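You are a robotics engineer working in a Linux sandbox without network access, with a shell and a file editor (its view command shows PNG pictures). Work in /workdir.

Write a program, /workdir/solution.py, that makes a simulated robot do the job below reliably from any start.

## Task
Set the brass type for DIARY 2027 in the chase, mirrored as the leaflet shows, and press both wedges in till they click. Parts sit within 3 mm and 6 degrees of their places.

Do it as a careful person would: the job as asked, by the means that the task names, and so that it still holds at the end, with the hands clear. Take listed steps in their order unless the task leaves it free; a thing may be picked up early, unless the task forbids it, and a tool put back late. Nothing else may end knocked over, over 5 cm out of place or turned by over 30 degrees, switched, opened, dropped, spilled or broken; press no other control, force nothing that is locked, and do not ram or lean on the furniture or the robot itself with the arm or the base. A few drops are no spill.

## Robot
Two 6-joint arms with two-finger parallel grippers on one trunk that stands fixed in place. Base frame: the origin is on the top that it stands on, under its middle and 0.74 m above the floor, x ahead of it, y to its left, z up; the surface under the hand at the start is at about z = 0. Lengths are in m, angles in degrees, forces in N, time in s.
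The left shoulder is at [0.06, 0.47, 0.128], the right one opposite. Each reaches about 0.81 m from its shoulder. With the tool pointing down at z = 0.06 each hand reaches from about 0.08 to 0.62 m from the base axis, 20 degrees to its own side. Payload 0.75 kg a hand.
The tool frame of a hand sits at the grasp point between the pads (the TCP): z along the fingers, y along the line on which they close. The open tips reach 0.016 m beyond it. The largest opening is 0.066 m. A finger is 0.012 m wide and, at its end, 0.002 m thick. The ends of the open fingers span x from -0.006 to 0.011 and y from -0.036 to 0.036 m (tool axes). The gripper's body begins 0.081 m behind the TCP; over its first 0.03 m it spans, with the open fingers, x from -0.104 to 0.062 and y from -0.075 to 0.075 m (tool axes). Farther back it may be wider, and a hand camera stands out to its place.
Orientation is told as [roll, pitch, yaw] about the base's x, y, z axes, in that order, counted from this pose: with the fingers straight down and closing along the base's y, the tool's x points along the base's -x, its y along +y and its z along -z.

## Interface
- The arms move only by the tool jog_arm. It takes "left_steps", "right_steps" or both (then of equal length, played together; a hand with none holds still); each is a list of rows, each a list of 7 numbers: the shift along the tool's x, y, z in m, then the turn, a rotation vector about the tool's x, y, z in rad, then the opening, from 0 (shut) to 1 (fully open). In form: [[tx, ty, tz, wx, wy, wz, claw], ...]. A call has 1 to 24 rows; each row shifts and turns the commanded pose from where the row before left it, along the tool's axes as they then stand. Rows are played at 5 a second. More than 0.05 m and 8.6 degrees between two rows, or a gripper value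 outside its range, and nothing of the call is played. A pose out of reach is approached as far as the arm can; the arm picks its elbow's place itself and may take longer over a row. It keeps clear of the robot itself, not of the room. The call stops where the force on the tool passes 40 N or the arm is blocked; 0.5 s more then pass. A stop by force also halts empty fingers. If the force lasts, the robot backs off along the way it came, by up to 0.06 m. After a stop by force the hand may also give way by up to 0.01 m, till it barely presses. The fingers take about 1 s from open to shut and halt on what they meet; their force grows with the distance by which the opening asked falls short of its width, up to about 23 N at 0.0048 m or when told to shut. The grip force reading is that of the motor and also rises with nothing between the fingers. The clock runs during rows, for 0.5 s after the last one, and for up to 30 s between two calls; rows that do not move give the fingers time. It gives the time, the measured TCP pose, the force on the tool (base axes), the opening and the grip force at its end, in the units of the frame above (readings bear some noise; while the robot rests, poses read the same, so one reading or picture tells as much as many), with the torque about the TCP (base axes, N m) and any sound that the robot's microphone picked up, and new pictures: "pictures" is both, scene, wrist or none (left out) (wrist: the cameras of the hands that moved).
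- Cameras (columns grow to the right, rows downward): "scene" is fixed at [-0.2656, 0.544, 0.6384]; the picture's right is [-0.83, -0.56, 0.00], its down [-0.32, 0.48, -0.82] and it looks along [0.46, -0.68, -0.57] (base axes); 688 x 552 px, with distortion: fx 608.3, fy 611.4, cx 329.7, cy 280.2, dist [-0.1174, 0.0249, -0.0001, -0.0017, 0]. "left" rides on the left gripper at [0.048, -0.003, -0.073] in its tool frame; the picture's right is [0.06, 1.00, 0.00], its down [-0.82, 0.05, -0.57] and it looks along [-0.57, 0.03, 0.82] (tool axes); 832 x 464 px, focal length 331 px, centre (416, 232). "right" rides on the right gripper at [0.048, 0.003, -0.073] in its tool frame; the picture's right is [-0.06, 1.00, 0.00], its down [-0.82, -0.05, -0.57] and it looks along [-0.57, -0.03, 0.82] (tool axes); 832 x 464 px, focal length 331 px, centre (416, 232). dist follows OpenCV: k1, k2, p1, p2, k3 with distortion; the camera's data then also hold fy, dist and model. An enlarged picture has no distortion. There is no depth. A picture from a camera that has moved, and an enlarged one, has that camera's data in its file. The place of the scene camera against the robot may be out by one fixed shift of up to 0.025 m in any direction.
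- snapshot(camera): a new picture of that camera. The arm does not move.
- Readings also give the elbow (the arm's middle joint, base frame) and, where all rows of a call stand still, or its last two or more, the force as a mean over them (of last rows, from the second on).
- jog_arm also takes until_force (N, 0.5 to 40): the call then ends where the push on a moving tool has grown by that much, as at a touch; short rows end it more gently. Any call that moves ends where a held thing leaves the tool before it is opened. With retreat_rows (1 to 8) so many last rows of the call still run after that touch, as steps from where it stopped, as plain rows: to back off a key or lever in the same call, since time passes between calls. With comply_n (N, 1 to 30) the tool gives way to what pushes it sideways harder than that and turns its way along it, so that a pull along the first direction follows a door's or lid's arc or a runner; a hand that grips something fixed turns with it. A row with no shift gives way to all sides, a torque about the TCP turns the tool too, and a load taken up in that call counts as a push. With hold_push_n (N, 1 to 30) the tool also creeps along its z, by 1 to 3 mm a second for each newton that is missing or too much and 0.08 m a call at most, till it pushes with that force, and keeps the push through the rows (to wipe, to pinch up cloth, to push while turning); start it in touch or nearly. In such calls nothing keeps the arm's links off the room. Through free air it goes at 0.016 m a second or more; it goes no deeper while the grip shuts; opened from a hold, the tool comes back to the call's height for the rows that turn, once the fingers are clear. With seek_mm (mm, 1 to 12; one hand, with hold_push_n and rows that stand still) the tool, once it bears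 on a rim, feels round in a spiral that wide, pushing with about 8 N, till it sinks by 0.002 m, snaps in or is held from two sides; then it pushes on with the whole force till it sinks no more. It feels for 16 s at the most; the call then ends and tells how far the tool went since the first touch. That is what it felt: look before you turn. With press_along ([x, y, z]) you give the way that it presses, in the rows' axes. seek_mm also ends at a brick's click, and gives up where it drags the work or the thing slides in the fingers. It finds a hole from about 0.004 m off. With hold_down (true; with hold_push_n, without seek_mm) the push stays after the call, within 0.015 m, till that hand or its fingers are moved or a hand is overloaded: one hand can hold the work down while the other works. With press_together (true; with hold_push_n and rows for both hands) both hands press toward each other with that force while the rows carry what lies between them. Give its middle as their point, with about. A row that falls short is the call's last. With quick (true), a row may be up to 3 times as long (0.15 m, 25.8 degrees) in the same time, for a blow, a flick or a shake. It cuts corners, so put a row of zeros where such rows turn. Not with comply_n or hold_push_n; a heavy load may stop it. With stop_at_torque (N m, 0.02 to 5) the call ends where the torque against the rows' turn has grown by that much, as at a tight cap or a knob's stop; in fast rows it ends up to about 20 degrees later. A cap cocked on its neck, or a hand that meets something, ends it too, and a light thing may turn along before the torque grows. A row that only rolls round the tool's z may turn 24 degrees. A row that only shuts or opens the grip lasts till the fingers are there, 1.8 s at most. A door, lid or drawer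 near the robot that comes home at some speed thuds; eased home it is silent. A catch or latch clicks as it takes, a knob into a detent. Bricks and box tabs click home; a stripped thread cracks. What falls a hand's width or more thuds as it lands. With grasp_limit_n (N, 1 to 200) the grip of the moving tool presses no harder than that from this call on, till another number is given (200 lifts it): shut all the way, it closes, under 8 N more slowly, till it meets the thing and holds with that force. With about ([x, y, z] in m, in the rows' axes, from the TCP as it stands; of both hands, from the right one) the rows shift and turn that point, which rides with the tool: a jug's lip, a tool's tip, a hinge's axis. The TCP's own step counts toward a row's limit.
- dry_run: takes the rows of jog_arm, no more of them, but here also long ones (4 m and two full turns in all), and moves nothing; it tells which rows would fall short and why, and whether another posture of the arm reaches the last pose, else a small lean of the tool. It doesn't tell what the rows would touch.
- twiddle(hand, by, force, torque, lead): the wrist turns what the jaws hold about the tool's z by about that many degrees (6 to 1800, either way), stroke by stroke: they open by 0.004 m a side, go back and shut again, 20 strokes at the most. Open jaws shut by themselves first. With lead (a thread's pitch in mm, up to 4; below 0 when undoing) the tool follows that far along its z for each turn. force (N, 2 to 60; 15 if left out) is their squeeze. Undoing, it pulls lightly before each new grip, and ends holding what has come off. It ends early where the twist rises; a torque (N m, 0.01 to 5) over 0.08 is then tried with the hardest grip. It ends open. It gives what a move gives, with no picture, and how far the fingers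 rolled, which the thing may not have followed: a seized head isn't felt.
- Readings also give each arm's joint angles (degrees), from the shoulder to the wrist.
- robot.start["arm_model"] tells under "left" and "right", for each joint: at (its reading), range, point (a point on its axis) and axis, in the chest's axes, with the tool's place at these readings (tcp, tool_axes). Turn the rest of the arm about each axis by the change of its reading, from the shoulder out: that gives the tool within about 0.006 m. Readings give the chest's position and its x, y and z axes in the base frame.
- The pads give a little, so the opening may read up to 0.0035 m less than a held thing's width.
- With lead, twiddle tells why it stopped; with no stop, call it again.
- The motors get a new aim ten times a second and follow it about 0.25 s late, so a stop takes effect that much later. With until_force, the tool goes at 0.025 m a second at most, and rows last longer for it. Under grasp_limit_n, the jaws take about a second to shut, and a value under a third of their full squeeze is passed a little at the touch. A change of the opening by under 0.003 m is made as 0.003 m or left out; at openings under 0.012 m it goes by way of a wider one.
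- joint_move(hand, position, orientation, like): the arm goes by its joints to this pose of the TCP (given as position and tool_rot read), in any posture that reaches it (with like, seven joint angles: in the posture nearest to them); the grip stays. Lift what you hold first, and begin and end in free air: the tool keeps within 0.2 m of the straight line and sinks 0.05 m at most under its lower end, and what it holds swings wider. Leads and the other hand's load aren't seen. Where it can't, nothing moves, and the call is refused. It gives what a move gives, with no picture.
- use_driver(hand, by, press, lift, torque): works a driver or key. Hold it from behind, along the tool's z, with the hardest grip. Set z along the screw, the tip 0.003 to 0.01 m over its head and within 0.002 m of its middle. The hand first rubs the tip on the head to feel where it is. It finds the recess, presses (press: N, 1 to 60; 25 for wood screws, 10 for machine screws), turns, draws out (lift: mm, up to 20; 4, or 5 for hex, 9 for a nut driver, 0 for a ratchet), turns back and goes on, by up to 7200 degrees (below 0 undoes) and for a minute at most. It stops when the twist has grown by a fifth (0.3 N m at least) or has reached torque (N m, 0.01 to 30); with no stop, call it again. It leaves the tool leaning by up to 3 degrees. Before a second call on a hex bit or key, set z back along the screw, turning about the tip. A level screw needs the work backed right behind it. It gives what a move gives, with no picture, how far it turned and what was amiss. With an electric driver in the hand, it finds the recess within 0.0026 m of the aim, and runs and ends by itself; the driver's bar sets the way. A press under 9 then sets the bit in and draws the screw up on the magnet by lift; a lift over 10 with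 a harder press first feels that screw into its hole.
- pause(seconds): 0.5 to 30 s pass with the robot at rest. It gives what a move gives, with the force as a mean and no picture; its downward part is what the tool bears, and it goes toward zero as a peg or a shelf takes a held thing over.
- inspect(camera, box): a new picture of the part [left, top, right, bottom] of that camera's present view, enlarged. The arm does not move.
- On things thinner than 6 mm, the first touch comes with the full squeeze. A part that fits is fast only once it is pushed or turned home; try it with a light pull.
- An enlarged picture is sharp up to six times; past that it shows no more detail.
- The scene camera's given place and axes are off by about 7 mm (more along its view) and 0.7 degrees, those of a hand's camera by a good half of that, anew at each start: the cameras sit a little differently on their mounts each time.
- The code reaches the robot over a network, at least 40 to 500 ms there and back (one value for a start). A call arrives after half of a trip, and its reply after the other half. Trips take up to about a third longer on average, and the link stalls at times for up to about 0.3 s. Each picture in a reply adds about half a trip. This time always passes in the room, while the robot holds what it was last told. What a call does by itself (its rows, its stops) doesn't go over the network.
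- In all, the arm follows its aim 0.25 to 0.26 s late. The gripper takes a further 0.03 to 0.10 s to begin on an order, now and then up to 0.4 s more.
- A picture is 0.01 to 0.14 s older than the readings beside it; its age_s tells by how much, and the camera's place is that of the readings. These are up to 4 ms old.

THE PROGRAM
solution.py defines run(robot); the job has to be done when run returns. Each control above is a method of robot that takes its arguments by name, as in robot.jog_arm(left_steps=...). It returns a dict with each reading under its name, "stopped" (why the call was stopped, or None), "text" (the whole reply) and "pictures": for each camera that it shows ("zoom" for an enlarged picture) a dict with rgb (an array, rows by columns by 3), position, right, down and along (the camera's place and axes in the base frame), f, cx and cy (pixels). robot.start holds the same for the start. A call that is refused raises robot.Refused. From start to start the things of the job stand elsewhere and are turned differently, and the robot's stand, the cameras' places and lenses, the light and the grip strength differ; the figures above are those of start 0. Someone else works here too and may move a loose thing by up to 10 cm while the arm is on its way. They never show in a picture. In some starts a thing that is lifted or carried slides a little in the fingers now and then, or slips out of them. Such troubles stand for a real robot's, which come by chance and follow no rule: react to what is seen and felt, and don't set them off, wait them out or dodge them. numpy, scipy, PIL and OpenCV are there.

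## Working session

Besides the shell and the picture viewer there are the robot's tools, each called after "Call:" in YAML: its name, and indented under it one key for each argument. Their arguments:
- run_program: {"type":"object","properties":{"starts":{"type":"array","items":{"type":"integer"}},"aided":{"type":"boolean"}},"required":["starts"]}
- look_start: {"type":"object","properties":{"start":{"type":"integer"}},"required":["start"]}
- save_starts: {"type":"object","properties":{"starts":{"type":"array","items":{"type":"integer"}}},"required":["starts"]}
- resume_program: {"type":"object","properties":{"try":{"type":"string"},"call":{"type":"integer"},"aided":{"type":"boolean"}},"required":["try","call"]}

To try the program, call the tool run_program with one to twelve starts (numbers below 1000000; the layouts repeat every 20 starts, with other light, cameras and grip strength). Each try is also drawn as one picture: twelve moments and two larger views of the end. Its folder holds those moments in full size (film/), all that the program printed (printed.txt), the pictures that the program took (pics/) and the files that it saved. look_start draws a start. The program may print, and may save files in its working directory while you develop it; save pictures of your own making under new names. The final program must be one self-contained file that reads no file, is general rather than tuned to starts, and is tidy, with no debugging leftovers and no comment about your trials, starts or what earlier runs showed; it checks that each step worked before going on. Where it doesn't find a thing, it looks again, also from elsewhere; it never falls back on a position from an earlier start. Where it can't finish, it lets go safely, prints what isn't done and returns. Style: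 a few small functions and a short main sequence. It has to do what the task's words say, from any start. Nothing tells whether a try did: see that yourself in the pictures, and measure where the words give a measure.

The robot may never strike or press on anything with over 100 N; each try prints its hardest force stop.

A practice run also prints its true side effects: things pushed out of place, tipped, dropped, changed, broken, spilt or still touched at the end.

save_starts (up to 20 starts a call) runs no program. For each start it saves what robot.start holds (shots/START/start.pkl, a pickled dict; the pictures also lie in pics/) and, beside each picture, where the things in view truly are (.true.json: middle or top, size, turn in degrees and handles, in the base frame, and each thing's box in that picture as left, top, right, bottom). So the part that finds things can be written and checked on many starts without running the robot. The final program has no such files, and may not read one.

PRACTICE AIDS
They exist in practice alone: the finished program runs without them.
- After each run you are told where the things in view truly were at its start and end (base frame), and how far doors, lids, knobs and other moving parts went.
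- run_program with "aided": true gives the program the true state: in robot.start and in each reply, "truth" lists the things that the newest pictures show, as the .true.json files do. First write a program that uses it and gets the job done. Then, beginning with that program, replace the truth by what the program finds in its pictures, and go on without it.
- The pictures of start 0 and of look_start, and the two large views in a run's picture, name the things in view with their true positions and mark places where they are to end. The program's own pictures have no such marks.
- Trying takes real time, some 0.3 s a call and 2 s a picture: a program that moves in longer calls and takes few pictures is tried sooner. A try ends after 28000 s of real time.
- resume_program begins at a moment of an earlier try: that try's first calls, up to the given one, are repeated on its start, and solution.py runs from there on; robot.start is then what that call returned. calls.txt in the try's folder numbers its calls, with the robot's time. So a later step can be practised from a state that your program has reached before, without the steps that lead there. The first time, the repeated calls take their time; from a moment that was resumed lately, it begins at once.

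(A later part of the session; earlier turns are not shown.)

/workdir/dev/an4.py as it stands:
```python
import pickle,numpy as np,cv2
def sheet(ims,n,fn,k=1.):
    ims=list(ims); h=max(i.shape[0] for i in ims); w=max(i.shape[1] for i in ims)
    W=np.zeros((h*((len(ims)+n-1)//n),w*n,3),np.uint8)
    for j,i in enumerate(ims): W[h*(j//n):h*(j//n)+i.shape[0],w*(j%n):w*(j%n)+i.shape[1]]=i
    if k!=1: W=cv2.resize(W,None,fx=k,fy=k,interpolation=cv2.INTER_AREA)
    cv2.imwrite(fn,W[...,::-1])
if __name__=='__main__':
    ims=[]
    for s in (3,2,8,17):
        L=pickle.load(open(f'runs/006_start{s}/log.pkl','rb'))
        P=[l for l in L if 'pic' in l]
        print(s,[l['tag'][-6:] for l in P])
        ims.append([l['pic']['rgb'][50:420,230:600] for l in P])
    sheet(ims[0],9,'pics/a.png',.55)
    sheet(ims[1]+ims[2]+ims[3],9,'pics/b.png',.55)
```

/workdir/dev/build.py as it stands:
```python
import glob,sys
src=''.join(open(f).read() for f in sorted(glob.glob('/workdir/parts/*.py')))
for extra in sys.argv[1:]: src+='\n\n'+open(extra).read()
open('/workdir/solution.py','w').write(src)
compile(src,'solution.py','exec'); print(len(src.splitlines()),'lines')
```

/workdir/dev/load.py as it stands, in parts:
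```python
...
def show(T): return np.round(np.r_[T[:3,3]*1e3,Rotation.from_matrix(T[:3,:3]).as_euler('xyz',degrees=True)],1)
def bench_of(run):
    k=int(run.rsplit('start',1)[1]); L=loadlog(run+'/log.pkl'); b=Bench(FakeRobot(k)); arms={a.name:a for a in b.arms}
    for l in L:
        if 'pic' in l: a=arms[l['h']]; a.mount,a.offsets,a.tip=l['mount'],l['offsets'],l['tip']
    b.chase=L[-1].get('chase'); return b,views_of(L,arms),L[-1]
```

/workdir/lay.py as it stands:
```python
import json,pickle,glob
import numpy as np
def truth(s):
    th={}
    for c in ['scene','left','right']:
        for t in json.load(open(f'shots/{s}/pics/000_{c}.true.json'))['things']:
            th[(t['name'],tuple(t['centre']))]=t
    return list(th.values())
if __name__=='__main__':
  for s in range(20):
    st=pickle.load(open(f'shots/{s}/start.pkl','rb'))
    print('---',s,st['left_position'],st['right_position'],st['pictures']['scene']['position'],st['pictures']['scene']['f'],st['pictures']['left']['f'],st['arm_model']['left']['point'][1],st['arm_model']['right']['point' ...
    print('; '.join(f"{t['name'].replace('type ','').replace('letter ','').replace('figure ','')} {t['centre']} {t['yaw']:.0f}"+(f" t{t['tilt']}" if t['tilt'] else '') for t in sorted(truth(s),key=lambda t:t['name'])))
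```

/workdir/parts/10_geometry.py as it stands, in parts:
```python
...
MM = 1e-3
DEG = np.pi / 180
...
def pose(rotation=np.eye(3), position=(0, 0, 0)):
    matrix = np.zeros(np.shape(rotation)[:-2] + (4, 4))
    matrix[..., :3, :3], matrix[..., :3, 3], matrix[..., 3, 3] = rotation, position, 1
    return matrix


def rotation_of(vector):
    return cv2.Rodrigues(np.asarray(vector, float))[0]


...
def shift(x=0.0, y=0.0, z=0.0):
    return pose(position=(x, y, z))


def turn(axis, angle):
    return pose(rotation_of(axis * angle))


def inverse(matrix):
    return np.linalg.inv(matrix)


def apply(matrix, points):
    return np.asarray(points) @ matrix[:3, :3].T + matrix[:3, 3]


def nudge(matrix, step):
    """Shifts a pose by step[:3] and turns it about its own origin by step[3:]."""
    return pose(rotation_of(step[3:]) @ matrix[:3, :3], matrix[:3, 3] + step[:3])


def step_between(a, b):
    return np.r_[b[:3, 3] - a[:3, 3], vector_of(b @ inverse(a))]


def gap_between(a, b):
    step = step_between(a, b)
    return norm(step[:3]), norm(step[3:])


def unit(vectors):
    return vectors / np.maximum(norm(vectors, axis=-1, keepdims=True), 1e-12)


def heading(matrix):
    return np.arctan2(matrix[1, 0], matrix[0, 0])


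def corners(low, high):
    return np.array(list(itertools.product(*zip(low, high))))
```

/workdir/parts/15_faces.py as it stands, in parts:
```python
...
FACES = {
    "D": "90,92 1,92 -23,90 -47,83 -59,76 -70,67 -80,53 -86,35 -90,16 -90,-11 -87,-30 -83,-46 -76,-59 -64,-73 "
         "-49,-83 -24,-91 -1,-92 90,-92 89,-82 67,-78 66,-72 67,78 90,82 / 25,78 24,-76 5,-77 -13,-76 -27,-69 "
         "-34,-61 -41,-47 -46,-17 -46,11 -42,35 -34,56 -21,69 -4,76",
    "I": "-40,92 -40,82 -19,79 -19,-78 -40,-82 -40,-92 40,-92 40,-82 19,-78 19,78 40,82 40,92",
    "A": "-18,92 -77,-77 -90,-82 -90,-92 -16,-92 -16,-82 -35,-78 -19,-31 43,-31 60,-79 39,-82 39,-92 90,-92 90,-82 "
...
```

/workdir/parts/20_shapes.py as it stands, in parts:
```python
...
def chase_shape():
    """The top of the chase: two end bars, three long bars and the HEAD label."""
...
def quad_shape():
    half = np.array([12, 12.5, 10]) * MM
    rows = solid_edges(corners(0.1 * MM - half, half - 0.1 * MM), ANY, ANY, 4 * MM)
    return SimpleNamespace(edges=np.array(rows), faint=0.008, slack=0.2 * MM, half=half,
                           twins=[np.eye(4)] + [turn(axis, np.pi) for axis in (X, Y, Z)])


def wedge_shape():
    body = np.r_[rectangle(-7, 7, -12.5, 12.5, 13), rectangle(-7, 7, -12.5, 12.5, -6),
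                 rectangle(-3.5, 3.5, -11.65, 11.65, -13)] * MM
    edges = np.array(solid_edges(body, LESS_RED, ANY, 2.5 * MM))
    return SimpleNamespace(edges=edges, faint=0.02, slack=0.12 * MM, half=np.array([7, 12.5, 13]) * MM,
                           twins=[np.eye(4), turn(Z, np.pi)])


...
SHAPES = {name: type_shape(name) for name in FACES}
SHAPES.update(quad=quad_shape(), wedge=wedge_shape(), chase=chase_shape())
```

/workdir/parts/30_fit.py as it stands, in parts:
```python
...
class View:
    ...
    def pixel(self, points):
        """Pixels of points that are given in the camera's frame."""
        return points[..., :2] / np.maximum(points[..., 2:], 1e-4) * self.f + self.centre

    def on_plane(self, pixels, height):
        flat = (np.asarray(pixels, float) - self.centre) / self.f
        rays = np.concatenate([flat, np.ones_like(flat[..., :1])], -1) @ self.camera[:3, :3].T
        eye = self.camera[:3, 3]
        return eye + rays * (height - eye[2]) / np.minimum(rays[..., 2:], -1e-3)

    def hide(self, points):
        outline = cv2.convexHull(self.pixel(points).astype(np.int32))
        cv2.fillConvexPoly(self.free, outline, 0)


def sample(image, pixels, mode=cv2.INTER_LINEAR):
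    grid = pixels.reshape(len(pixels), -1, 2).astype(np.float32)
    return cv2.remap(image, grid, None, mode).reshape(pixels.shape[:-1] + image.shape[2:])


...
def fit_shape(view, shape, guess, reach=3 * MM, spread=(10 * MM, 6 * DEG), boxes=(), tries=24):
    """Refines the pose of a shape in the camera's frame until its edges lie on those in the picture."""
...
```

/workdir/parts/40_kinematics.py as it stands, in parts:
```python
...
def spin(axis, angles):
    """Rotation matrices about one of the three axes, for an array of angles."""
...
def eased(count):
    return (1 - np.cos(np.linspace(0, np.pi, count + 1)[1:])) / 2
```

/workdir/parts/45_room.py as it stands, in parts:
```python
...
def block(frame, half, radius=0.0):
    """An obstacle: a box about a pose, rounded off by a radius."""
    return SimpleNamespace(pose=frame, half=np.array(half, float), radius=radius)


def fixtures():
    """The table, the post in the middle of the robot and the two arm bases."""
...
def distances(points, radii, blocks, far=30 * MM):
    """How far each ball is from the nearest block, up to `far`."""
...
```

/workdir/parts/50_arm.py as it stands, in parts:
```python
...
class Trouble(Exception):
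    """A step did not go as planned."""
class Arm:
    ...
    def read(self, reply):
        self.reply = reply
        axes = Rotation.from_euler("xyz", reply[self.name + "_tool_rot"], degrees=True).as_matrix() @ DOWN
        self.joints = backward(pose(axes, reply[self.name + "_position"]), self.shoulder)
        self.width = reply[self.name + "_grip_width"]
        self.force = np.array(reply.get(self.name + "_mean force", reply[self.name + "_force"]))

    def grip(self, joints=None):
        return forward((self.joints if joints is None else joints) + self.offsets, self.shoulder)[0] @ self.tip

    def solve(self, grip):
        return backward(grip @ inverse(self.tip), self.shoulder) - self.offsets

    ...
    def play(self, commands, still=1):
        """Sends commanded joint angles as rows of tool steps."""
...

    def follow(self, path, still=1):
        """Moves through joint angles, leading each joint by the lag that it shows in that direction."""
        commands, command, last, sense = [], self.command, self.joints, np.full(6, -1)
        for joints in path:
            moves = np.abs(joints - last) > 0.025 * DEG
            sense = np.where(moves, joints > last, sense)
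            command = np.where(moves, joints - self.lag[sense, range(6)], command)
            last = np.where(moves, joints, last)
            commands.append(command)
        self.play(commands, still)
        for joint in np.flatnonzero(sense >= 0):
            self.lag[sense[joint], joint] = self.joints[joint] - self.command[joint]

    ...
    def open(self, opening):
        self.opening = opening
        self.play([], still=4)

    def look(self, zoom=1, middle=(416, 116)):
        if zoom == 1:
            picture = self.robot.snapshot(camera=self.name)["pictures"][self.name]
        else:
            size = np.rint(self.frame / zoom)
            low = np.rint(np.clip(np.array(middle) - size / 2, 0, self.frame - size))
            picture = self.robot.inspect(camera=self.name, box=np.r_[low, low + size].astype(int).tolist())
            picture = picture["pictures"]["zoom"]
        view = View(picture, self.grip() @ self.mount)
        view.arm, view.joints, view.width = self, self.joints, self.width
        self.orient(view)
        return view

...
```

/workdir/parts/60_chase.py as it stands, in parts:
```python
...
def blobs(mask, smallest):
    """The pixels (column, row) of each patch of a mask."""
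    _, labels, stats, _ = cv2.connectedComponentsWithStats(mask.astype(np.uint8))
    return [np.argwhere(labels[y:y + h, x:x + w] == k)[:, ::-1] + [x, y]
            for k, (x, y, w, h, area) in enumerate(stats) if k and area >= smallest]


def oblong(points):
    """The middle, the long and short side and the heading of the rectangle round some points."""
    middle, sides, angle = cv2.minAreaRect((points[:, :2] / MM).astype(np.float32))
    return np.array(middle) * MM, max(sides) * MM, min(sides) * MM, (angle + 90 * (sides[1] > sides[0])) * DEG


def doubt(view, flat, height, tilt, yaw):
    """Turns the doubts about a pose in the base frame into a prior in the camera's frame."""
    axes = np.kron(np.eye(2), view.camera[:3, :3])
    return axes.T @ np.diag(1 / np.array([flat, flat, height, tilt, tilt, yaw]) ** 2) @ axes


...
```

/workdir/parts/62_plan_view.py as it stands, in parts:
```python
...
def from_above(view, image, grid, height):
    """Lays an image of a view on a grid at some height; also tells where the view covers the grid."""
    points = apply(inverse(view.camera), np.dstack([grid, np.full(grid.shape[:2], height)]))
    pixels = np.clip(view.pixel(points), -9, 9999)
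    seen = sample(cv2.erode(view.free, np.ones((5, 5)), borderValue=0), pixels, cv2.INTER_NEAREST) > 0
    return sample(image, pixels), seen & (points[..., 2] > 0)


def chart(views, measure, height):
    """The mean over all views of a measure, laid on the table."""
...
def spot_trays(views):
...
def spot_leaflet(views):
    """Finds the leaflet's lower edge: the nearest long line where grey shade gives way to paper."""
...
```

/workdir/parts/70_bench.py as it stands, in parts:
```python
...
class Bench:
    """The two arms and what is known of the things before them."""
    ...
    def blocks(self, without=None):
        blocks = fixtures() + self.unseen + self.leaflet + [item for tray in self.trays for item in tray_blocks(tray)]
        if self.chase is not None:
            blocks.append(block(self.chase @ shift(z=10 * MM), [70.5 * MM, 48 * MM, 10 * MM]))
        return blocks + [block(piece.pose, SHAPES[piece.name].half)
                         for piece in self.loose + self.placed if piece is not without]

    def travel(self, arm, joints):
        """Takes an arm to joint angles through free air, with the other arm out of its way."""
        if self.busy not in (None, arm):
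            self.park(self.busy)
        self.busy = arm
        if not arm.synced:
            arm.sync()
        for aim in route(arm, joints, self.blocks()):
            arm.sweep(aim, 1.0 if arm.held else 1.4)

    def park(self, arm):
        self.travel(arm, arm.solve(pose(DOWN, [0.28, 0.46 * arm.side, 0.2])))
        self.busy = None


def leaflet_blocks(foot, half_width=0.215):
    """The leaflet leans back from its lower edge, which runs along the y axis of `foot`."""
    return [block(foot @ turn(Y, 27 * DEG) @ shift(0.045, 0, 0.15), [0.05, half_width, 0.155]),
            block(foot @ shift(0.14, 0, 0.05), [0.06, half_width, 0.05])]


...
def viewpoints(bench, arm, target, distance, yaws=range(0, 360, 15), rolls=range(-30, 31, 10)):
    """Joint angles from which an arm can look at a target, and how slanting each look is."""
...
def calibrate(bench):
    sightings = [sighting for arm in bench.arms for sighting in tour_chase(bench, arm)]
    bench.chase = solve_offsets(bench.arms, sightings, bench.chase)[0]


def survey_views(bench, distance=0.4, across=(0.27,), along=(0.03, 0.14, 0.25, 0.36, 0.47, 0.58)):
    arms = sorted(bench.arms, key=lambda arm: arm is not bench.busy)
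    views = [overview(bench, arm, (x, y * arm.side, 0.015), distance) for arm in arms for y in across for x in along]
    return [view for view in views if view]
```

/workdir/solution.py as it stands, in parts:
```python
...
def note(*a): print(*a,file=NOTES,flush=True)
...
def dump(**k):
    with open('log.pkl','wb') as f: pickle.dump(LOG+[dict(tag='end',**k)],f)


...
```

```bash
cd /workdir && cat > parts/64_pieces.py <<'EOF'


# ---------------------------------------------------------------- spotting the loose pieces

PATCH = np.dstack(np.meshgrid(*[np.linspace(-16, 16, 41) * MM] * 2))


def standardised(image):
    return unit((image - image.mean()).ravel())


@functools.lru_cache
def face_templates():
    """Each face at each heading, about its centre of area: names, poses of the type, and images."""
    entries = []
    for name, yaw in itertools.product(FACES, np.radians(range(0, 360, 10))):
        image = np.zeros((205, 205), np.float32)
        rings = [points * MM @ spin(2, yaw)[:2, :2].T for points in SHAPES[name].rings]
        cv2.fillPoly(image, [np.int32(np.rint(points / (0.16 * MM) + 102)) for points in rings], 1)
        image = cv2.GaussianBlur(cv2.resize(image, (41, 41), interpolation=cv2.INTER_AREA), (0, 0), 0.9)
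        centre = np.average(PATCH, (0, 1), np.dstack([image] * 2))
        image = sample(image, (PATCH + centre) / (0.8 * MM) + 20)
        entries.append((name, shift(*-centre) @ turn(Z, yaw), standardised(image)))
    return [np.array(column) for column in zip(*entries)]


def read_face(view, pixels, height):
    """Names the face that shines in a patch of brass: gives the likeness, the name and the type's pose."""
    shine = np.zeros(view.free.shape, np.float32)
    green = view.smooth[pixels[:, 1], pixels[:, 0], 1]
    shine[pixels[:, 1], pixels[:, 0]] = weights = np.maximum(green - 0.42 * green.max(), 0)
    centre = np.average(view.on_plane(pixels, height), 0, weights)
    names, places, images = face_templates()
    likeness = images @ standardised(cv2.GaussianBlur(from_above(view, shine, PATCH + centre[:2], height)[0], (0, 0), 0.6))
    best = likeness.argmax()
    return likeness[best], str(names[best]), shift(*centre - 11.5 * MM * Z) @ places[best]


def patches(bench, view, mask, height):
    """The whole patches of a mask that have the size of a piece, with their middles on the bench."""
    gap = int(view.f / view.camera[2, 3] * 4 * MM) | 1
    inner = cv2.erode(view.free, np.ones((5, 5)), borderValue=0)
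    for pixels in blobs(cv2.morphologyEx(mask.astype(np.uint8), cv2.MORPH_CLOSE, np.ones((gap, gap))), 4 * gap ** 2):
        floor = bench.floor(view.on_plane(pixels.mean(0), height))
        middle, long, short, _ = oblong(view.on_plane(pixels, floor + height))
        spot = np.r_[middle, floor + height]
        if (inner[pixels[:, 1], pixels[:, 0]].all() and 14 * MM < long < 65 * MM and short > 7 * MM
                and unit(view.camera[:3, 3] - spot)[2] > 0.6 and bench.open_ground(spot)):
            yield pixels, spot


def piece_at(name, place, merit):
    return SimpleNamespace(name=name, pose=place, merit=merit, known=False)


def spot_coloured(bench, view):
    """Wedges, types with a face that can be read, and other brass, which is named None."""
    for pixels, spot in patches(bench, view, view.redness - 0.6 * view.yellowness > 0.42, 8 * MM):
        yield piece_at("wedge", shift(*spot) @ turn(Y, -np.pi / 2), 0.7)
    for pixels, spot in patches(bench, view, view.yellowness - view.redness > 0.24, 12 * MM):
        likeness, name, place = read_face(view, pixels, spot[2] + 11 * MM)
        yield piece_at(name, place, likeness) if likeness > 0.8 else piece_at(None, shift(*spot), likeness / 2)


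def quad_likeness(view):
    """High where grey is surrounded by edges of two directions."""
    slope = np.dstack(np.gradient(cv2.GaussianBlur(view.log[..., 1], (0, 0), 0.8)))
    size = norm(slope, axis=2, keepdims=True)
    a, b = np.moveaxis(unit(slope) * size ** 2 / (size ** 2 + 0.012 ** 2), 2, 0)
    width = view.f / view.camera[2, 3] * 11 * MM
    aa, bb, ab = [cv2.GaussianBlur(product, (0, 0), width) for product in (a * a, b * b, a * b)]
    plain = view.grey & (view.smooth[..., 1] > 55) & (size[..., 0] < 0.015)
    return (aa + bb - np.hypot(aa - bb, 2 * ab)) * cv2.GaussianBlur(np.float32(plain), (0, 0), width / 2)


def spot_quads(bench, views, others):
    """Places where the outline of the quad fits, the likeliest first."""
    likeness = chart(views, quad_likeness, 14 * MM)
    peaks = np.argwhere((likeness > 0.01) & (likeness == cv2.dilate(likeness, np.ones((11, 11)))))
    spots = [np.r_[CHART[tuple(peak)], 0] for peak in sorted(peaks, key=lambda peak: -likeness[tuple(peak)])]
    spots = [spot + Z * (bench.floor(spot) + 10 * MM) for spot in spots
             if bench.open_ground(spot) and all(norm(spot[:2] - piece.pose[:2, 3]) > 25 * MM for piece in others)]
    quads = []
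    for spot in spots[:12]:
        fits = []
        for view in sorted(views, key=lambda view: not view.shows(spot, 20 * MM) or norm(view.camera[:3, 3] - spot))[:1]:
            for yaw in np.radians(range(0, 90, 18)):
                fit = fit_shape(view, SHAPES["quad"], inverse(view.camera) @ shift(*spot) @ turn(Z, yaw), 6 * MM,
                                doubt(view, 8 * MM, 4 * MM, 5 * DEG, 10 * DEG))
                fits.append(piece_at("quad", view.camera @ fit.pose, fit.score))
        quads.append(max(fits, key=lambda quad: quad.merit))
    return sorted((quad for quad in quads if quad.merit > 0.2), key=lambda quad: -quad.merit)


def distinct(pieces):
    """Keeps the best of the sightings at each place."""
    kept = []
    for piece in sorted(pieces, key=lambda piece: -piece.merit):
        if all(norm(piece.pose[:2, 3] - other.pose[:2, 3]) > 17 * MM for other in kept):
            kept.append(piece)
    return kept
EOF
python - <<'EOF'
p='/workdir/parts/30_fit.py'; s=open(p).read()
s=s.replace('''    def hide(self, points):''','''    def shows(self, spot, radius):
        """Tells whether a cube about a point of the base frame is all in the free part of the picture."""
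        pixels = self.pixel(apply(inverse(self.camera), spot + corners([-radius] * 3, [radius] * 3)))
        return sample(self.free, np.clip(pixels, -9, 9999), cv2.INTER_NEAREST).all()

    def hide(self, points):''')
open(p,'w').write(s)
p='/workdir/parts/70_bench.py'; s=open(p).read()
s=s.replace('''    def travel(self, arm, joints):''','''    def floor(self, spot):
        inside = any(np.all(np.abs(apply(inverse(tray), spot)[:2]) < [0.125, 0.075]) for tray in self.trays)
        return 8 * MM * inside

    def open_ground(self, spot):
        """Tells whether a loose piece could lie at a spot: within reach and clear of all large things."""
        large = fixtures()[1:] + self.leaflet + [block(self.chase, [70.5 * MM, 48 * MM, 0.1])]
        return (-0.08 < spot[0] < 0.64 and abs(spot[1]) < 0.65
                and distances(np.array([[*spot[:2], 15 * MM]]), 0, large)[0] > 5 * MM)

    def travel(self, arm, joints):''')
open(p,'w').write(s)
EOF
cat >> dev/load.py <<'EOF'
NAMES={'nought':'0','two':'2','seven':'7','six':'6','quad':'quad','wedge':'wedge'}
def short(t):
    w=t['name'].split()[-1]; return NAMES.get(w,w.upper() if len(w)==1 else None)
EOF
cat > dev/t10.py <<'EOF'
exec(open('/workdir/dev/load.py').read())
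from lay import truth
for k in (0,1,2,6,8,10,12,17,18):
    b,V,_=bench_of(f'runs/009_start{k}'); V=[v for v in V if v.tag=='survey']
    T=truth(k); ch=[t for t in T if 'chase' in t['name']][0]; off=b.chase[:3,3]-np.r_[ch['centre'][:2],0]
    b.trays=spot_trays(V); b.leaflet=leaflet_blocks(spot_leaflet(V)); t0=time.time()
    raw=[p for v in V for p in spot_coloured(b,v)]; P=distinct(raw); t1=time.time()
    Q=spot_quads(b,V,P); t2=time.time()
    out=[]; wrong=[]
    TT=[t for t in T if short(t)]
    for p in raw:
        t=min(TT,key=lambda t:norm((t['centre']+off-p.pose[:3,3])[:2]))
        if p.name!=short(t): wrong.append((p.name,short(t),round(float(p.merit),2)))
    for p in P+Q[:3]:
        t=min(TT,key=lambda t:norm((t['centre']+off-p.pose[:3,3])[:2])); d=(p.pose[:3,3]-t['centre']-off)*1e3
        dy=(heading(p.pose)/DEG-t['yaw']+180)%360-180
        out.append(f"{p.name}{'' if p.name==short(t) else '!'+short(t)} {p.merit:.2f} ({d[0]:.0f},{d[1]:.0f},{d[2]:.0f},{dy:.0f})")
    miss=[short(t) for t in TT if all(norm((t['centre']+off-p.pose[:3,3])[:2])>.015 for p in P+Q[:1])]
    print(k,round(t1-t0,1),round(t2-t1,1),'; '.join(out),'MISS',miss,'\n    ',len(raw),wrong)
EOF
python dev/t10.py
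```

```text
0 0.2 1.1 6 1.00 (1,1,-1,0); I 1.00 (1,-1,-0,179); P!E 1.00 (-80,99,-0,2); 0 1.00 (1,-2,-0,-2); D 0.99 (-0,-1,-0,-1); R 0.99 (-1,0,-0,-1); E 0.99 (-1,1,-0,2); 7 0.98 (1,0,-0,-3); 2 0.97 (0,1,-0,-4); 2 0.97 (1,1,-0,5); A 0.97 (0,-0,-0,-3); Y 0.96 (0,-0,-0,5); wedge 0.70 (-0,3,1,-10); wedge 0.70 (101,-434,1,-10); wedge 0.70 (169,-434,1,-10); wedge 0.70 (-0,-0,1,22); quad 0.44 (-1,2,1,89); quad 0.37 (-26,-20,-1,86); quad 0.34 (23,-20,-1,85) MISS [] 
     27 [('P', 'E', 1.0)]
1 0.1 1.0 0 0.99 (0,1,-0,-178); 6 0.99 (-1,-0,-0,-2); A 0.99 (0,-0,-0,1); D 0.99 (-0,0,-0,1); 7 0.99 (-0,1,-0,1); 2 0.99 (0,-0,-0,0); 2 0.99 (0,0,-0,2); R 0.99 (-0,-0,-0,-2); P!E 0.99 (-48,118,-0,-2); E 0.98 (-1,-0,-0,-2); I 0.98 (-0,0,-0,-176); Y 0.97 (-0,-0,-0,4); wedge 0.70 (0,0,1,19); wedge 0.70 (-1,1,1,83); wedge!E 0.70 (216,420,-12,98); quad 0.59 (0,1,-0,-179); quad!A 0.35 (24,-6,-2,0); quad!D 0.30 (-137,285,-2,61) MISS [] 
     30 [('P', 'E', 0.99), ('P', 'E', 0.99), ('P', 'E', 0.99), ('wedge', 'E', 0.7)]
2 0.2 1.2 I 1.00 (-4,2,-1,-179); D 0.99 (-4,-0,-0,3); 6!quad 0.99 (-45,-14,2,72); R 0.99 (-3,5,-0,2); A 0.99 (-5,2,-0,1); P 0.99 (-4,0,-0,0); E 0.99 (-3,1,-0,1); 7 0.99 (-1,0,-0,2); 2 0.98 (-0,2,-0,1); 2 0.98 (-2,0,-0,1); Y 0.96 (-4,2,-1,-3); 0 0.94 (-3,-3,-4,-2); wedge!7 0.70 (51,-458,-4,152); wedge!7 0.70 (154,-459,-4,152); wedge!7 0.70 (193,-458,-4,152); wedge!7 0.70 (224,-457,-4,152); wedge!2 0.70 (17,-510,-4,-129); wedge!2 0.70 (83,-508,-4,-129); wedge 0.70 (-1,1,1,13); wedge 0.70 (-1,2,1,145); None!2 0.33 (137,-506,0,-129); quad 0.40 (2,-0,1,180); quad!R 0.30 (12,-16,-2,-179); quad!2 0.25 (9,-20,-2,-85) MISS [] 
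     33 [('wedge', '7', 0.7), ('wedge', '7', 0.7), ('wedge', '7', 0.7), ('6', 'quad', 0.99), ('wedge', '7', 0.7), ('wedge', '7', 0.7), ('wedge', '2', 0.7), ('wedge', '2', 0.7), (None, '2', 0.33)]
6 0.1 1.0 0 1.00 (2,1,-0,0); E 0.99 (1,-0,-1,-1); 2 0.99 (1,-1,-0,2); A 0.99 (1,-0,-0,-1); 6 0.99 (2,-0,-1,4); P!I 0.99 (56,12,14,161); D 0.98 (1,-1,-1,3); Y 0.98 (-0,0,-0,-2); 2 0.98 (1,-1,-0,-4); 7 0.98 (1,0,-0,-3); R 0.97 (-0,0,-0,-4); wedge 0.70 (1,2,1,49); wedge 0.70 (1,-0,1,-1); None!I 0.30 (-2,-1,6,-109); quad 0.71 (3,-0,2,1); quad!2 0.34 (-230,-353,-2,-19); quad!Y 0.32 (-297,22,-1,89) MISS [] 
     26 [(None, 'I', 0.3), ('P', 'I', 0.98), (None, 'I', 0.29), ('P', 'I', 0.99), ('P', 'I', 0.99)]
8 0.1 1.0 0 0.99 (0,1,-1,178); D 0.99 (0,-1,-1,-2); A 0.99 (1,-0,-0,-1); P!R 0.98 (-50,-98,7,-157); E 0.98 (1,-1,-1,-1); Y 0.98 (1,-2,-0,0); 7 0.98 (-0,0,-0,2); 6 0.98 (1,-0,-1,4); R 0.98 (1,-0,-0,3); 2 0.97 (1,0,-0,3); 2 0.95 (0,1,-0,-5); wedge 0.70 (-0,0,1,40); wedge 0.70 (0,-1,1,145); None!I 0.36 (-2,-0,6,-13); quad 0.69 (2,2,-3,90); quad!I 0.41 (-14,29,4,-13); quad!I 0.23 (-18,-19,4,23) MISS [] 
     33 [('P', 'R', 0.98), ('P', 'R', 0.98), (None, 'I', 0.36), ('P', 'R', 0.97), (None, 'I', 0.29), (None, 'I', 0.25)]
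10 0.1 1.0 6 0.99 (8,-3,-0,-4); 0 0.99 (8,-3,-0,-5); Y 0.99 (0,3,-0,0); D 0.99 (1,3,-0,0); 2 0.98 (6,-6,-0,2); A 0.98 (1,1,-0,-3); R 0.98 (1,-2,-0,-3); 7 0.98 (7,-7,-0,1); I 0.97 (0,-0,-0,4); 2 0.97 (8,-7,-1,0); P!E 0.97 (-67,107,-1,-3); E 0.96 (1,1,-1,-3); wedge 0.70 (8,-7,1,94); wedge 0.70 (8,6,1,63); quad 0.55 (6,3,3,-0); quad!I 0.37 (-59,-7,-2,48); quad!I 0.24 (-36,-1,-2,43) MISS [] 
     28 [('P', 'E', 0.96), ('P', 'E', 0.97), ('P', 'E', 0.97)]
12 0.1 1.1 2 0.99 (0,-0,-0,-1); E 0.99 (3,-1,-0,-1); D 0.99 (3,1,-0,-2); I 0.99 (3,-2,-0,2); 6 0.99 (2,-0,-1,2); 0 0.99 (1,-0,-0,4); 7 0.99 (3,-1,-0,2); P!E 0.99 (-62,108,-0,-1); R 0.98 (3,-3,-0,-3); Y 0.98 (4,-1,-0,-3); A 0.98 (2,1,-0,-4); 2 0.97 (1,0,-0,5); wedge 0.70 (1,1,1,5); wedge 0.70 (5,-2,1,-170); quad 0.49 (2,0,1,89); quad 0.39 (-360,-124,0,80); quad!2 0.26 (4,-27,-2,-52) MISS [] 
     32 [('P', 'E', 0.98), ('P', 'E', 0.99), ('P', 'E', 0.99)]
17 0.1 1.2 0 1.00 (-2,0,-0,-178); 6 0.99 (-3,1,-1,0); 2 0.99 (-2,1,-0,-1); D 0.99 (-2,-0,-0,-1); Y 0.98 (-1,2,-0,2); E 0.98 (-2,1,-0,-1); P!E 0.98 (-69,108,-1,-1); 2 0.98 (-2,0,-0,0); I 0.98 (-2,2,-0,5); 7 0.97 (-1,-0,-0,4); R 0.97 (-2,-1,-0,-3); A 0.97 (-2,1,-0,5); wedge 0.70 (-2,-1,1,-83); wedge 0.70 (-3,-0,1,42); quad 0.46 (-5,-1,-7,90); quad!wedge 0.25 (-26,13,4,-87) MISS [] 
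     32 [('P', 'E', 0.98), ('P', 'E', 0.98), ('P', 'E', 0.98)]
18 0.1 1.0 I 0.99 (-1,0,-0,1); R 0.99 (-2,-1,-0,-1); Y 0.99 (-2,-2,-0,0); D 0.99 (-1,1,-0,3); 0 0.99 (-4,1,-0,4); A 0.99 (-1,-1,-0,2); 6 0.99 (-5,-2,-0,-4); P!R 0.98 (46,104,-1,169); 7 0.97 (-7,-0,-4,0); 2 0.97 (-2,0,-0,-4); E 0.96 (-2,-2,-0,-5); 2 0.95 (-2,0,-0,-6); wedge 0.70 (-4,-1,1,-95); wedge 0.70 (-0,0,1,-89); quad 0.67 (-3,-2,-2,-91); quad!0 0.28 (-222,-236,-3,160); quad!D 0.27 (-22,18,-2,-159) MISS [] 
     33 [('P', 'R', 0.98), ('P', 'R', 0.98), ('P', 'R', 0.98)]
```

```bash
cd /workdir && python - <<'EOF'
p='/workdir/parts/50_arm.py'; s=open(p).read()
a=s.index('    def follow('); b=s.index('    def look(')
s=s[:a]+'''    def follow(self, path, still=1, free=True):
        """Moves through joint angles, leading each joint by the lag that it shows in free air."""
        commands, command, last, sense = [], self.command, self.joints, np.full(6, -1)
        for joints in path:
            moves = np.abs(joints - last) > 0.025 * DEG
            sense = np.where(moves, joints > last, sense)
            command = np.where(moves, joints - self.lag[sense, range(6)], command)
            last = np.where(moves, joints, last)
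            commands.append(command)
        self.play(commands, still)
        for joint in np.flatnonzero((sense >= 0) & free):
            self.lag[sense[joint], joint] = self.joints[joint] - self.command[joint]

    def sweep(self, goal, pace=1.0):
        """Goes straight through joint space, starting and ending gently."""
        gap = goal - self.joints
        rows = max((np.abs(gap) / np.radians([2, 2, 2.3, 4, 4, 5])).max() / pace, 1)
        self.follow(self.joints + eased(int(np.ceil(rows)))[:, None] * gap)

    def slide(self, goal, stride=8 * MM, free=True):
        """Moves the grip along a straight line."""
        start = self.grip()
        step = step_between(start, goal)
        count = int(np.ceil(max(norm(step[:3]) / stride, norm(step[3:]) / (3 * DEG), 1)))
        self.follow(self.solve(np.array([nudge(start, step * part) for part in eased(count)])), free=free)

    def settle(self, goal, tolerance=0.5 * MM, tries=6):
        """Slides to a pose and corrects what the joints' friction leaves over."""
        for _ in range(tries):
            self.slide(goal)
            step = step_between(self.grip(), goal)
            if norm(step * [1, 1, 0.5, 0.015, 0.015, 0.02]) < tolerance:
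                break

    def open(self, opening):
        if opening != self.opening:
            self.opening = opening
            self.play([], still=2)

'''+s[b:]
open(p,'w').write(s)

p='/workdir/parts/45_room.py'; s=open(p).read()
open(p,'w').write(s)

p='/workdir/parts/64_pieces.py'; s=open(p).read()
s=s.replace('''def spot_coloured(bench, view):''','''def best_match(view, name, guesses):
    fits = [fit_shape(view, SHAPES[name], inverse(view.camera) @ guess, 6 * MM,
                      doubt(view, 8 * MM, 4 * MM, 5 * DEG, 10 * DEG)) for guess in guesses]
    best = max(fits, key=lambda fit: fit.score)
    return piece_at(name, view.camera @ best.pose, best.score)


def spot_coloured(bench, view):''')
s=s.replace('''        yield piece_at("wedge", shift(*spot) @ turn(Y, -np.pi / 2), 0.7)
''','''        yield best_match(view, "wedge", [shift(*spot) @ turn(Z, yaw * DEG) @ turn(Y, -90 * DEG) for yaw in range(0, 360, 30)])
''')
a=s.index('    quads = []\n'); b=s.index('def distinct')
s=s[:a]+'''    quads = [best_match(min(views, key=lambda view: norm(view.camera[:3, 3] - spot) - view.shows(spot, 20 * MM)), "quad",
                        [shift(*spot) @ turn(Z, yaw * DEG) for yaw in range(0, 90, 18)]) for spot in spots[:12]]
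    return distinct(quad for quad in quads if quad.merit > 0.25)


'''+s[b:]
open(p,'w').write(s)
EOF
python dev/t10.py | grep -v '^  ' | sed 's/[A-Z0-9!quad]* [01]\.[09][0-9] ([-0-9,]*); //g'
```

```text
0 0.8 1.2 wedge 0.55 (-0,-2,-2,138); wedge 0.50 (2,2,-3,-153); wedge 0.19 (102,-437,2,-39); wedge 0.17 (173,-437,2,55); quad 0.44 (-1,2,1,89); quad 0.37 (-26,-20,-1,86); quad 0.34 (23,-20,-1,85) MISS [] 
1 0.8 1.0 wedge 0.55 (2,-0,-1,178); wedge 0.53 (-1,-1,-2,-152); wedge!E 0.17 (213,421,-12,-22); quad 0.59 (0,1,-0,-179); quad!D 0.38 (-120,351,-1,80); quad!A 0.35 (24,-6,-2,0) MISS [] 
2 1.2 1.2 wedge 0.54 (-1,0,-3,144); wedge 0.49 (-1,1,-2,-140); None!2 0.33 (137,-506,0,-129); wedge!7 0.27 (181,-455,-5,77); wedge!7 0.25 (222,-455,-5,-4); wedge!7 0.23 (153,-455,-5,79); wedge!2 0.22 (16,-508,-5,153); wedge!2 0.22 (81,-508,-5,147); wedge!7 0.21 (50,-455,-5,39); quad 0.40 (2,-0,1,180); quad!R 0.30 (12,-16,-2,-179); quad!D 0.26 (-233,36,-2,96) MISS [] 
6 0.4 1.1 wedge 0.54 (2,2,-2,-40); wedge 0.52 (1,-1,-2,152); None!I 0.30 (-2,-1,6,-109); quad 0.71 (3,-0,2,1); quad!Y 0.34 (-282,113,-2,95); quad!2 0.34 (-230,-353,-2,-19) MISS [] 
8 0.5 1.0 wedge 0.62 (0,-0,-0,-111); wedge 0.55 (1,-1,-0,-142); None!I 0.36 (-2,-0,6,-13); quad 0.69 (2,2,-3,90); quad!I 0.41 (-14,29,4,-13); quad!R 0.31 (-343,66,-2,-49) MISS [] 
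10 0.3 1.1 wedge 0.58 (8,-7,-1,-136); wedge 0.58 (9,7,-2,-91); quad 0.55 (6,3,3,-0); quad!I 0.37 (-59,-7,-2,48) MISS [] 
12 0.5 1.1 wedge 0.55 (4,-4,-0,-51); wedge 0.51 (1,1,-1,-139); quad 0.49 (2,0,1,89); quad 0.39 (-360,-124,0,80); quad!D 0.28 (-229,279,-2,-115) MISS [] 
17 0.4 1.1 wedge 0.60 (-2,1,-1,76); wedge 0.52 (-2,3,-5,-24); quad 0.46 (-5,-1,-7,90) MISS [] 
18 0.5 1.0 wedge 0.57 (1,0,-0,113); wedge 0.57 (-4,-1,1,-85); quad 0.67 (-3,-2,-2,-91); quad!R 0.32 (-233,273,-10,-57); quad!0 0.28 (-222,-236,-3,160) MISS [] 
```

```bash
cd /workdir && python - <<'EOF'
p='/workdir/parts/20_shapes.py'; s=open(p).read()
s=s.replace('''SHAPES.update(quad=quad_shape(), wedge=wedge_shape(), chase=chase_shape())''','''SHAPES.update(quad=quad_shape(), wedge=wedge_shape(), chase=chase_shape(), brass=SimpleNamespace(half=np.full(3, 13 * MM)))''')
open(p,'w').write(s)
p='/workdir/parts/64_pieces.py'; s=open(p).read()
s=s.replace('other brass, which is named None','other brass').replace('piece_at(None, shift','piece_at("brass", shift')
s=s.replace('''        yield best_match(view, "wedge", [shift(*spot) @ turn(Z, yaw * DEG) @ turn(Y, -90 * DEG) for yaw in range(0, 360, 30)])
''','''        wedge = best_match(view, "wedge", resting_poses("wedge", spot - 8 * MM * Z))
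        if wedge.merit > 0.33:
            yield wedge
''')
s=s.replace('return SimpleNamespace(name=name, pose=place, merit=merit, known=False)','return SimpleNamespace(name=name, pose=place, merit=merit)')
s=s.replace('''def best_match(view''','''def alike(name, a, b, angle=15 * DEG):
    return any(gap_between(a @ twin, b)[1] < angle for twin in SHAPES[name].twins)


@functools.lru_cache
def postures(name):
    """The ways in which a piece can rest on the origin, in steps of 30 degrees."""
    sides = [np.eye(4)] + [turn(axis, angle * DEG) for axis, angle in ((Y, 90), (Y, -90), (X, 90), (X, -90), (X, 180))]
    found = []
    for side, yaw in itertools.product(sides, range(0, 360, 30)):
        place = shift(z=np.abs(side[2, :3]) @ SHAPES[name].half) @ turn(Z, yaw * DEG) @ side
        if not any(alike(name, place, other) for other in found):
            found.append(place)
    return np.array(found)


def resting_poses(name, spot):
    return shift(*spot) @ postures(name)


def best_match(view''')
open(p,'w').write(s)

p='/workdir/parts/70_bench.py'; s=open(p).read()
s=s.replace('''        return blocks + [block(piece.pose, SHAPES[piece.name].half)
                         for piece in self.loose + self.placed if piece is not without]
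''','''        return blocks + self.pieces(without)

    def pieces(self, without=None):
        """Boxes round the pieces; the poses of those that are set count from the chase."""
        return [block(frame @ piece.pose, SHAPES[piece.name].half)
                for frame, group in ((np.eye(4), self.loose), (self.chase, self.placed))
                for piece in group if piece is not without]
''')
s+='''

def take_stock(bench, views):
    """Renews the list of loose pieces where the views show the table."""
    fresh = distinct(piece for view in views for piece in spot_coloured(bench, view))
    unseen = [piece for piece in bench.loose
              if piece.name == "quad" or not any(view.shows(piece.pose[:3, 3], 22 * MM) for view in views)]
    bench.loose = fresh + [piece for piece in unseen if not any(together(piece, other) for other in fresh)]


def survey(bench, **pattern):
    views = survey_views(bench, **pattern)
    if bench.unseen:
        foot = spot_leaflet(views)
        bench.leaflet = bench.leaflet if foot is None else leaflet_blocks(foot)
        bench.trays, bench.unseen = spot_trays(views), []
    take_stock(bench, views)
    return views
'''
open(p,'w').write(s)
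p='/workdir/parts/64_pieces.py'; s=open(p).read()
s=s.replace('''def distinct(pieces):''','''def together(a, b):
    return norm(a.pose[:2, 3] - b.pose[:2, 3]) < 17 * MM


def distinct(pieces):''').replace('''if all(norm(piece.pose[:2, 3] - other.pose[:2, 3]) > 17 * MM for other in kept):''','''if not any(together(piece, other) for other in kept):''')
open(p,'w').write(s)
EOF
cat > parts/72_examine.py <<'EOF'


# ---------------------------------------------------------------- examining a piece

def occluders(view, blocks):
    return [(inverse(view.camera) @ item.pose, -item.half, item.half) for item in blocks]


def laid_flat(bench, view, name, place):
    """The nearest pose, along the line of sight, in which a piece rests on one of its sides."""
    up = place[:3, np.abs(place[2, :3]).argmax()]
    axes = rotation_of(np.cross(up * np.sign(up[2]), Z)) @ place[:3, :3]
    height = bench.floor(place[:3, 3]) + np.abs(axes[2]) @ SHAPES[name].half
    return pose(axes, view.on_plane(view.pixel(apply(inverse(view.camera), place[:3, 3])), height))


def fit_piece(bench, view, piece, reach=5 * MM, boxes=()):
    """Fits a piece as resting flat, or as tilted where that is clearly better."""
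    shape, to_camera = SHAPES[piece.name], inverse(view.camera)
    free = SimpleNamespace(pose=to_camera @ piece.pose)
    for distance in (reach, 3 * MM):
        free = fit_shape(view, shape, free.pose, distance, doubt(view, reach, 4 * MM, 12 * DEG, 12 * DEG), boxes, 40)
    flat = fit_shape(view, shape, to_camera @ laid_flat(bench, view, piece.name, view.camera @ free.pose), 3 * MM,
                     doubt(view, 4 * MM, 0.8 * MM, 0.5 * DEG, 10 * DEG), boxes)
    fit = flat if flat.score > 0.88 * free.score else free
    found = piece_at(piece.name, view.camera @ fit.pose, fit.score)
    found.evidence = (fit.score - 0.2) * fit.seen - 2 * (fit is free)
    return found


def approach(bench, spot, earlier=()):
    """Brings a camera close to a spot: steeply at first, later from another side than the earlier views."""
    options = []
    for arm, distance in itertools.product(bench.arms, (0.19, 0.26)):
        joints, slant = viewpoints(bench, arm, spot, distance, range(0, 360, 30), (-20, 0, 20))
        sights = unit((arm.grip(joints) @ arm.mount)[:, :3, 3] - spot)
        novelty = np.min([norm(sights - unit(view.camera[:3, 3] - spot), axis=1) for view in earlier] or [0], 0)
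        costs = (np.abs(slant - 0.3) - 2 * novelty + 4 * distance + 0.05 * norm(joints - arm.joints, axis=1)
                 + norm(spot - arm.shoulder) + 0.1 * (arm is not bench.busy))
        options += [(cost, arm, angles) for cost, angles in zip(costs, joints)]
    if not options:
        raise Trouble("no camera can get near a piece")
    _, arm, joints = min(options, key=lambda option: option[0])
    bench.travel(arm, joints)
    return arm


def close_up(arm, spot, width=0.13):
    ahead = apply(inverse(arm.grip() @ arm.mount), spot)
    zoom = np.clip(arm.frame[0] * ahead[2] / arm.focal / width, 2, 6)
    return arm.look(zoom, ahead[:2] / ahead[2] * arm.focal + arm.frame / 2)


def examine(bench, arm, piece, name):
    """Tells whether a piece is the one named, and if so measures its pose, looking from more sides while in doubt."""
    spot = piece.pose[:3, 3]
    rivals = ([piece] if piece.name in FACES
              else [piece_at(name, place, 0) for place in resting_poses(name, [*spot[:2], bench.floor(spot)])])
    totals, views = np.zeros(len(rivals)), []
    while len(views) < 4:
        views.append(close_up(approach(bench, spot, views) if views else arm, spot))
        boxes = occluders(views[-1], bench.pieces(piece))
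        rivals = [fit_piece(bench, views[-1], rival, boxes=boxes) for rival in rivals]
        totals = totals + [rival.evidence for rival in rivals]
        order = np.argsort(-totals)
        order = [k for n, k in enumerate(order) if not any(alike(name, rivals[k].pose, rivals[j].pose) for j in order[:n])]
        rivals, totals = [rivals[k] for k in order[:6]], totals[order[:6]]
        note("   examine", name, views[-1].number, np.round(totals, 1), [round(r.merit, 2) for r in rivals], show(rivals[0].pose))
        if len(rivals) == 1 or totals[0] - totals[1] > 4 or totals[0] < 0:
            break
    if rivals[0].merit < 0.3:
        return False
    piece.name, piece.pose = name, rivals[0].pose
    return True
EOF
cat > dev/p_exam.py <<'EOF'
def run(robot):
    bench=Bench(robot)
    try:
        bench.park(bench.arms[1])
        calibrate(bench)
        TAG[0]='survey'; views=survey(bench); TAG[0]=''
        quads=spot_quads(bench,views,bench.loose)
        bench.loose+=quads[:1]
        for p in bench.loose: note(p.name,round(p.merit,2),show(p.pose))
        todo=[p for p in bench.loose if p.name in ('quad','wedge','brass','0','7','I')]+quads[1:2]
        for p in todo:
            try:
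                TAG[0]='exam '+p.name
                arm=approach(bench,p.pose[:3,3])
                ok=examine(bench,arm,p,'I' if p.name=='brass' else p.name)
                note(p.name,ok,show(p.pose))
            except Trouble as e: note('trouble',e)
    finally: dump(chase=bench.chase,trays=bench.trays,leaflet=bench.leaflet)
EOF
python dev/build.py dev/logging.inc dev/p_exam.py && python dev/t10.py 2>&1| grep -v '^  ' | sed 's/[A-Z0-9!quad]* [01]\.[09][0-9] ([-0-9,]*); //g' | head -3
```

```text
1140 lines
0 2.2 1.2 wedge 0.55 (-0,-2,-3,-42); wedge 0.51 (2,2,-3,27); quad 0.44 (-1,2,1,89); quad 0.37 (-26,-20,-1,86); quad 0.34 (23,-20,-1,85) MISS [] 
1 2.0 1.1 wedge 0.56 (0,-0,-1,-28); wedge 0.54 (-1,-1,-2,29); quad 0.59 (0,1,-0,-179); quad!D 0.38 (-120,351,-1,80); quad!A 0.35 (24,-6,-2,0) MISS [] 
2 3.3 1.3 wedge 0.54 (-1,0,-3,-37); wedge 0.49 (-0,1,-2,38); brass!2 0.33 (137,-506,0,-129); quad 0.40 (2,-0,1,180); quad!R 0.30 (12,-16,-2,-179); quad!D 0.26 (-233,36,-2,96) MISS [] 
```

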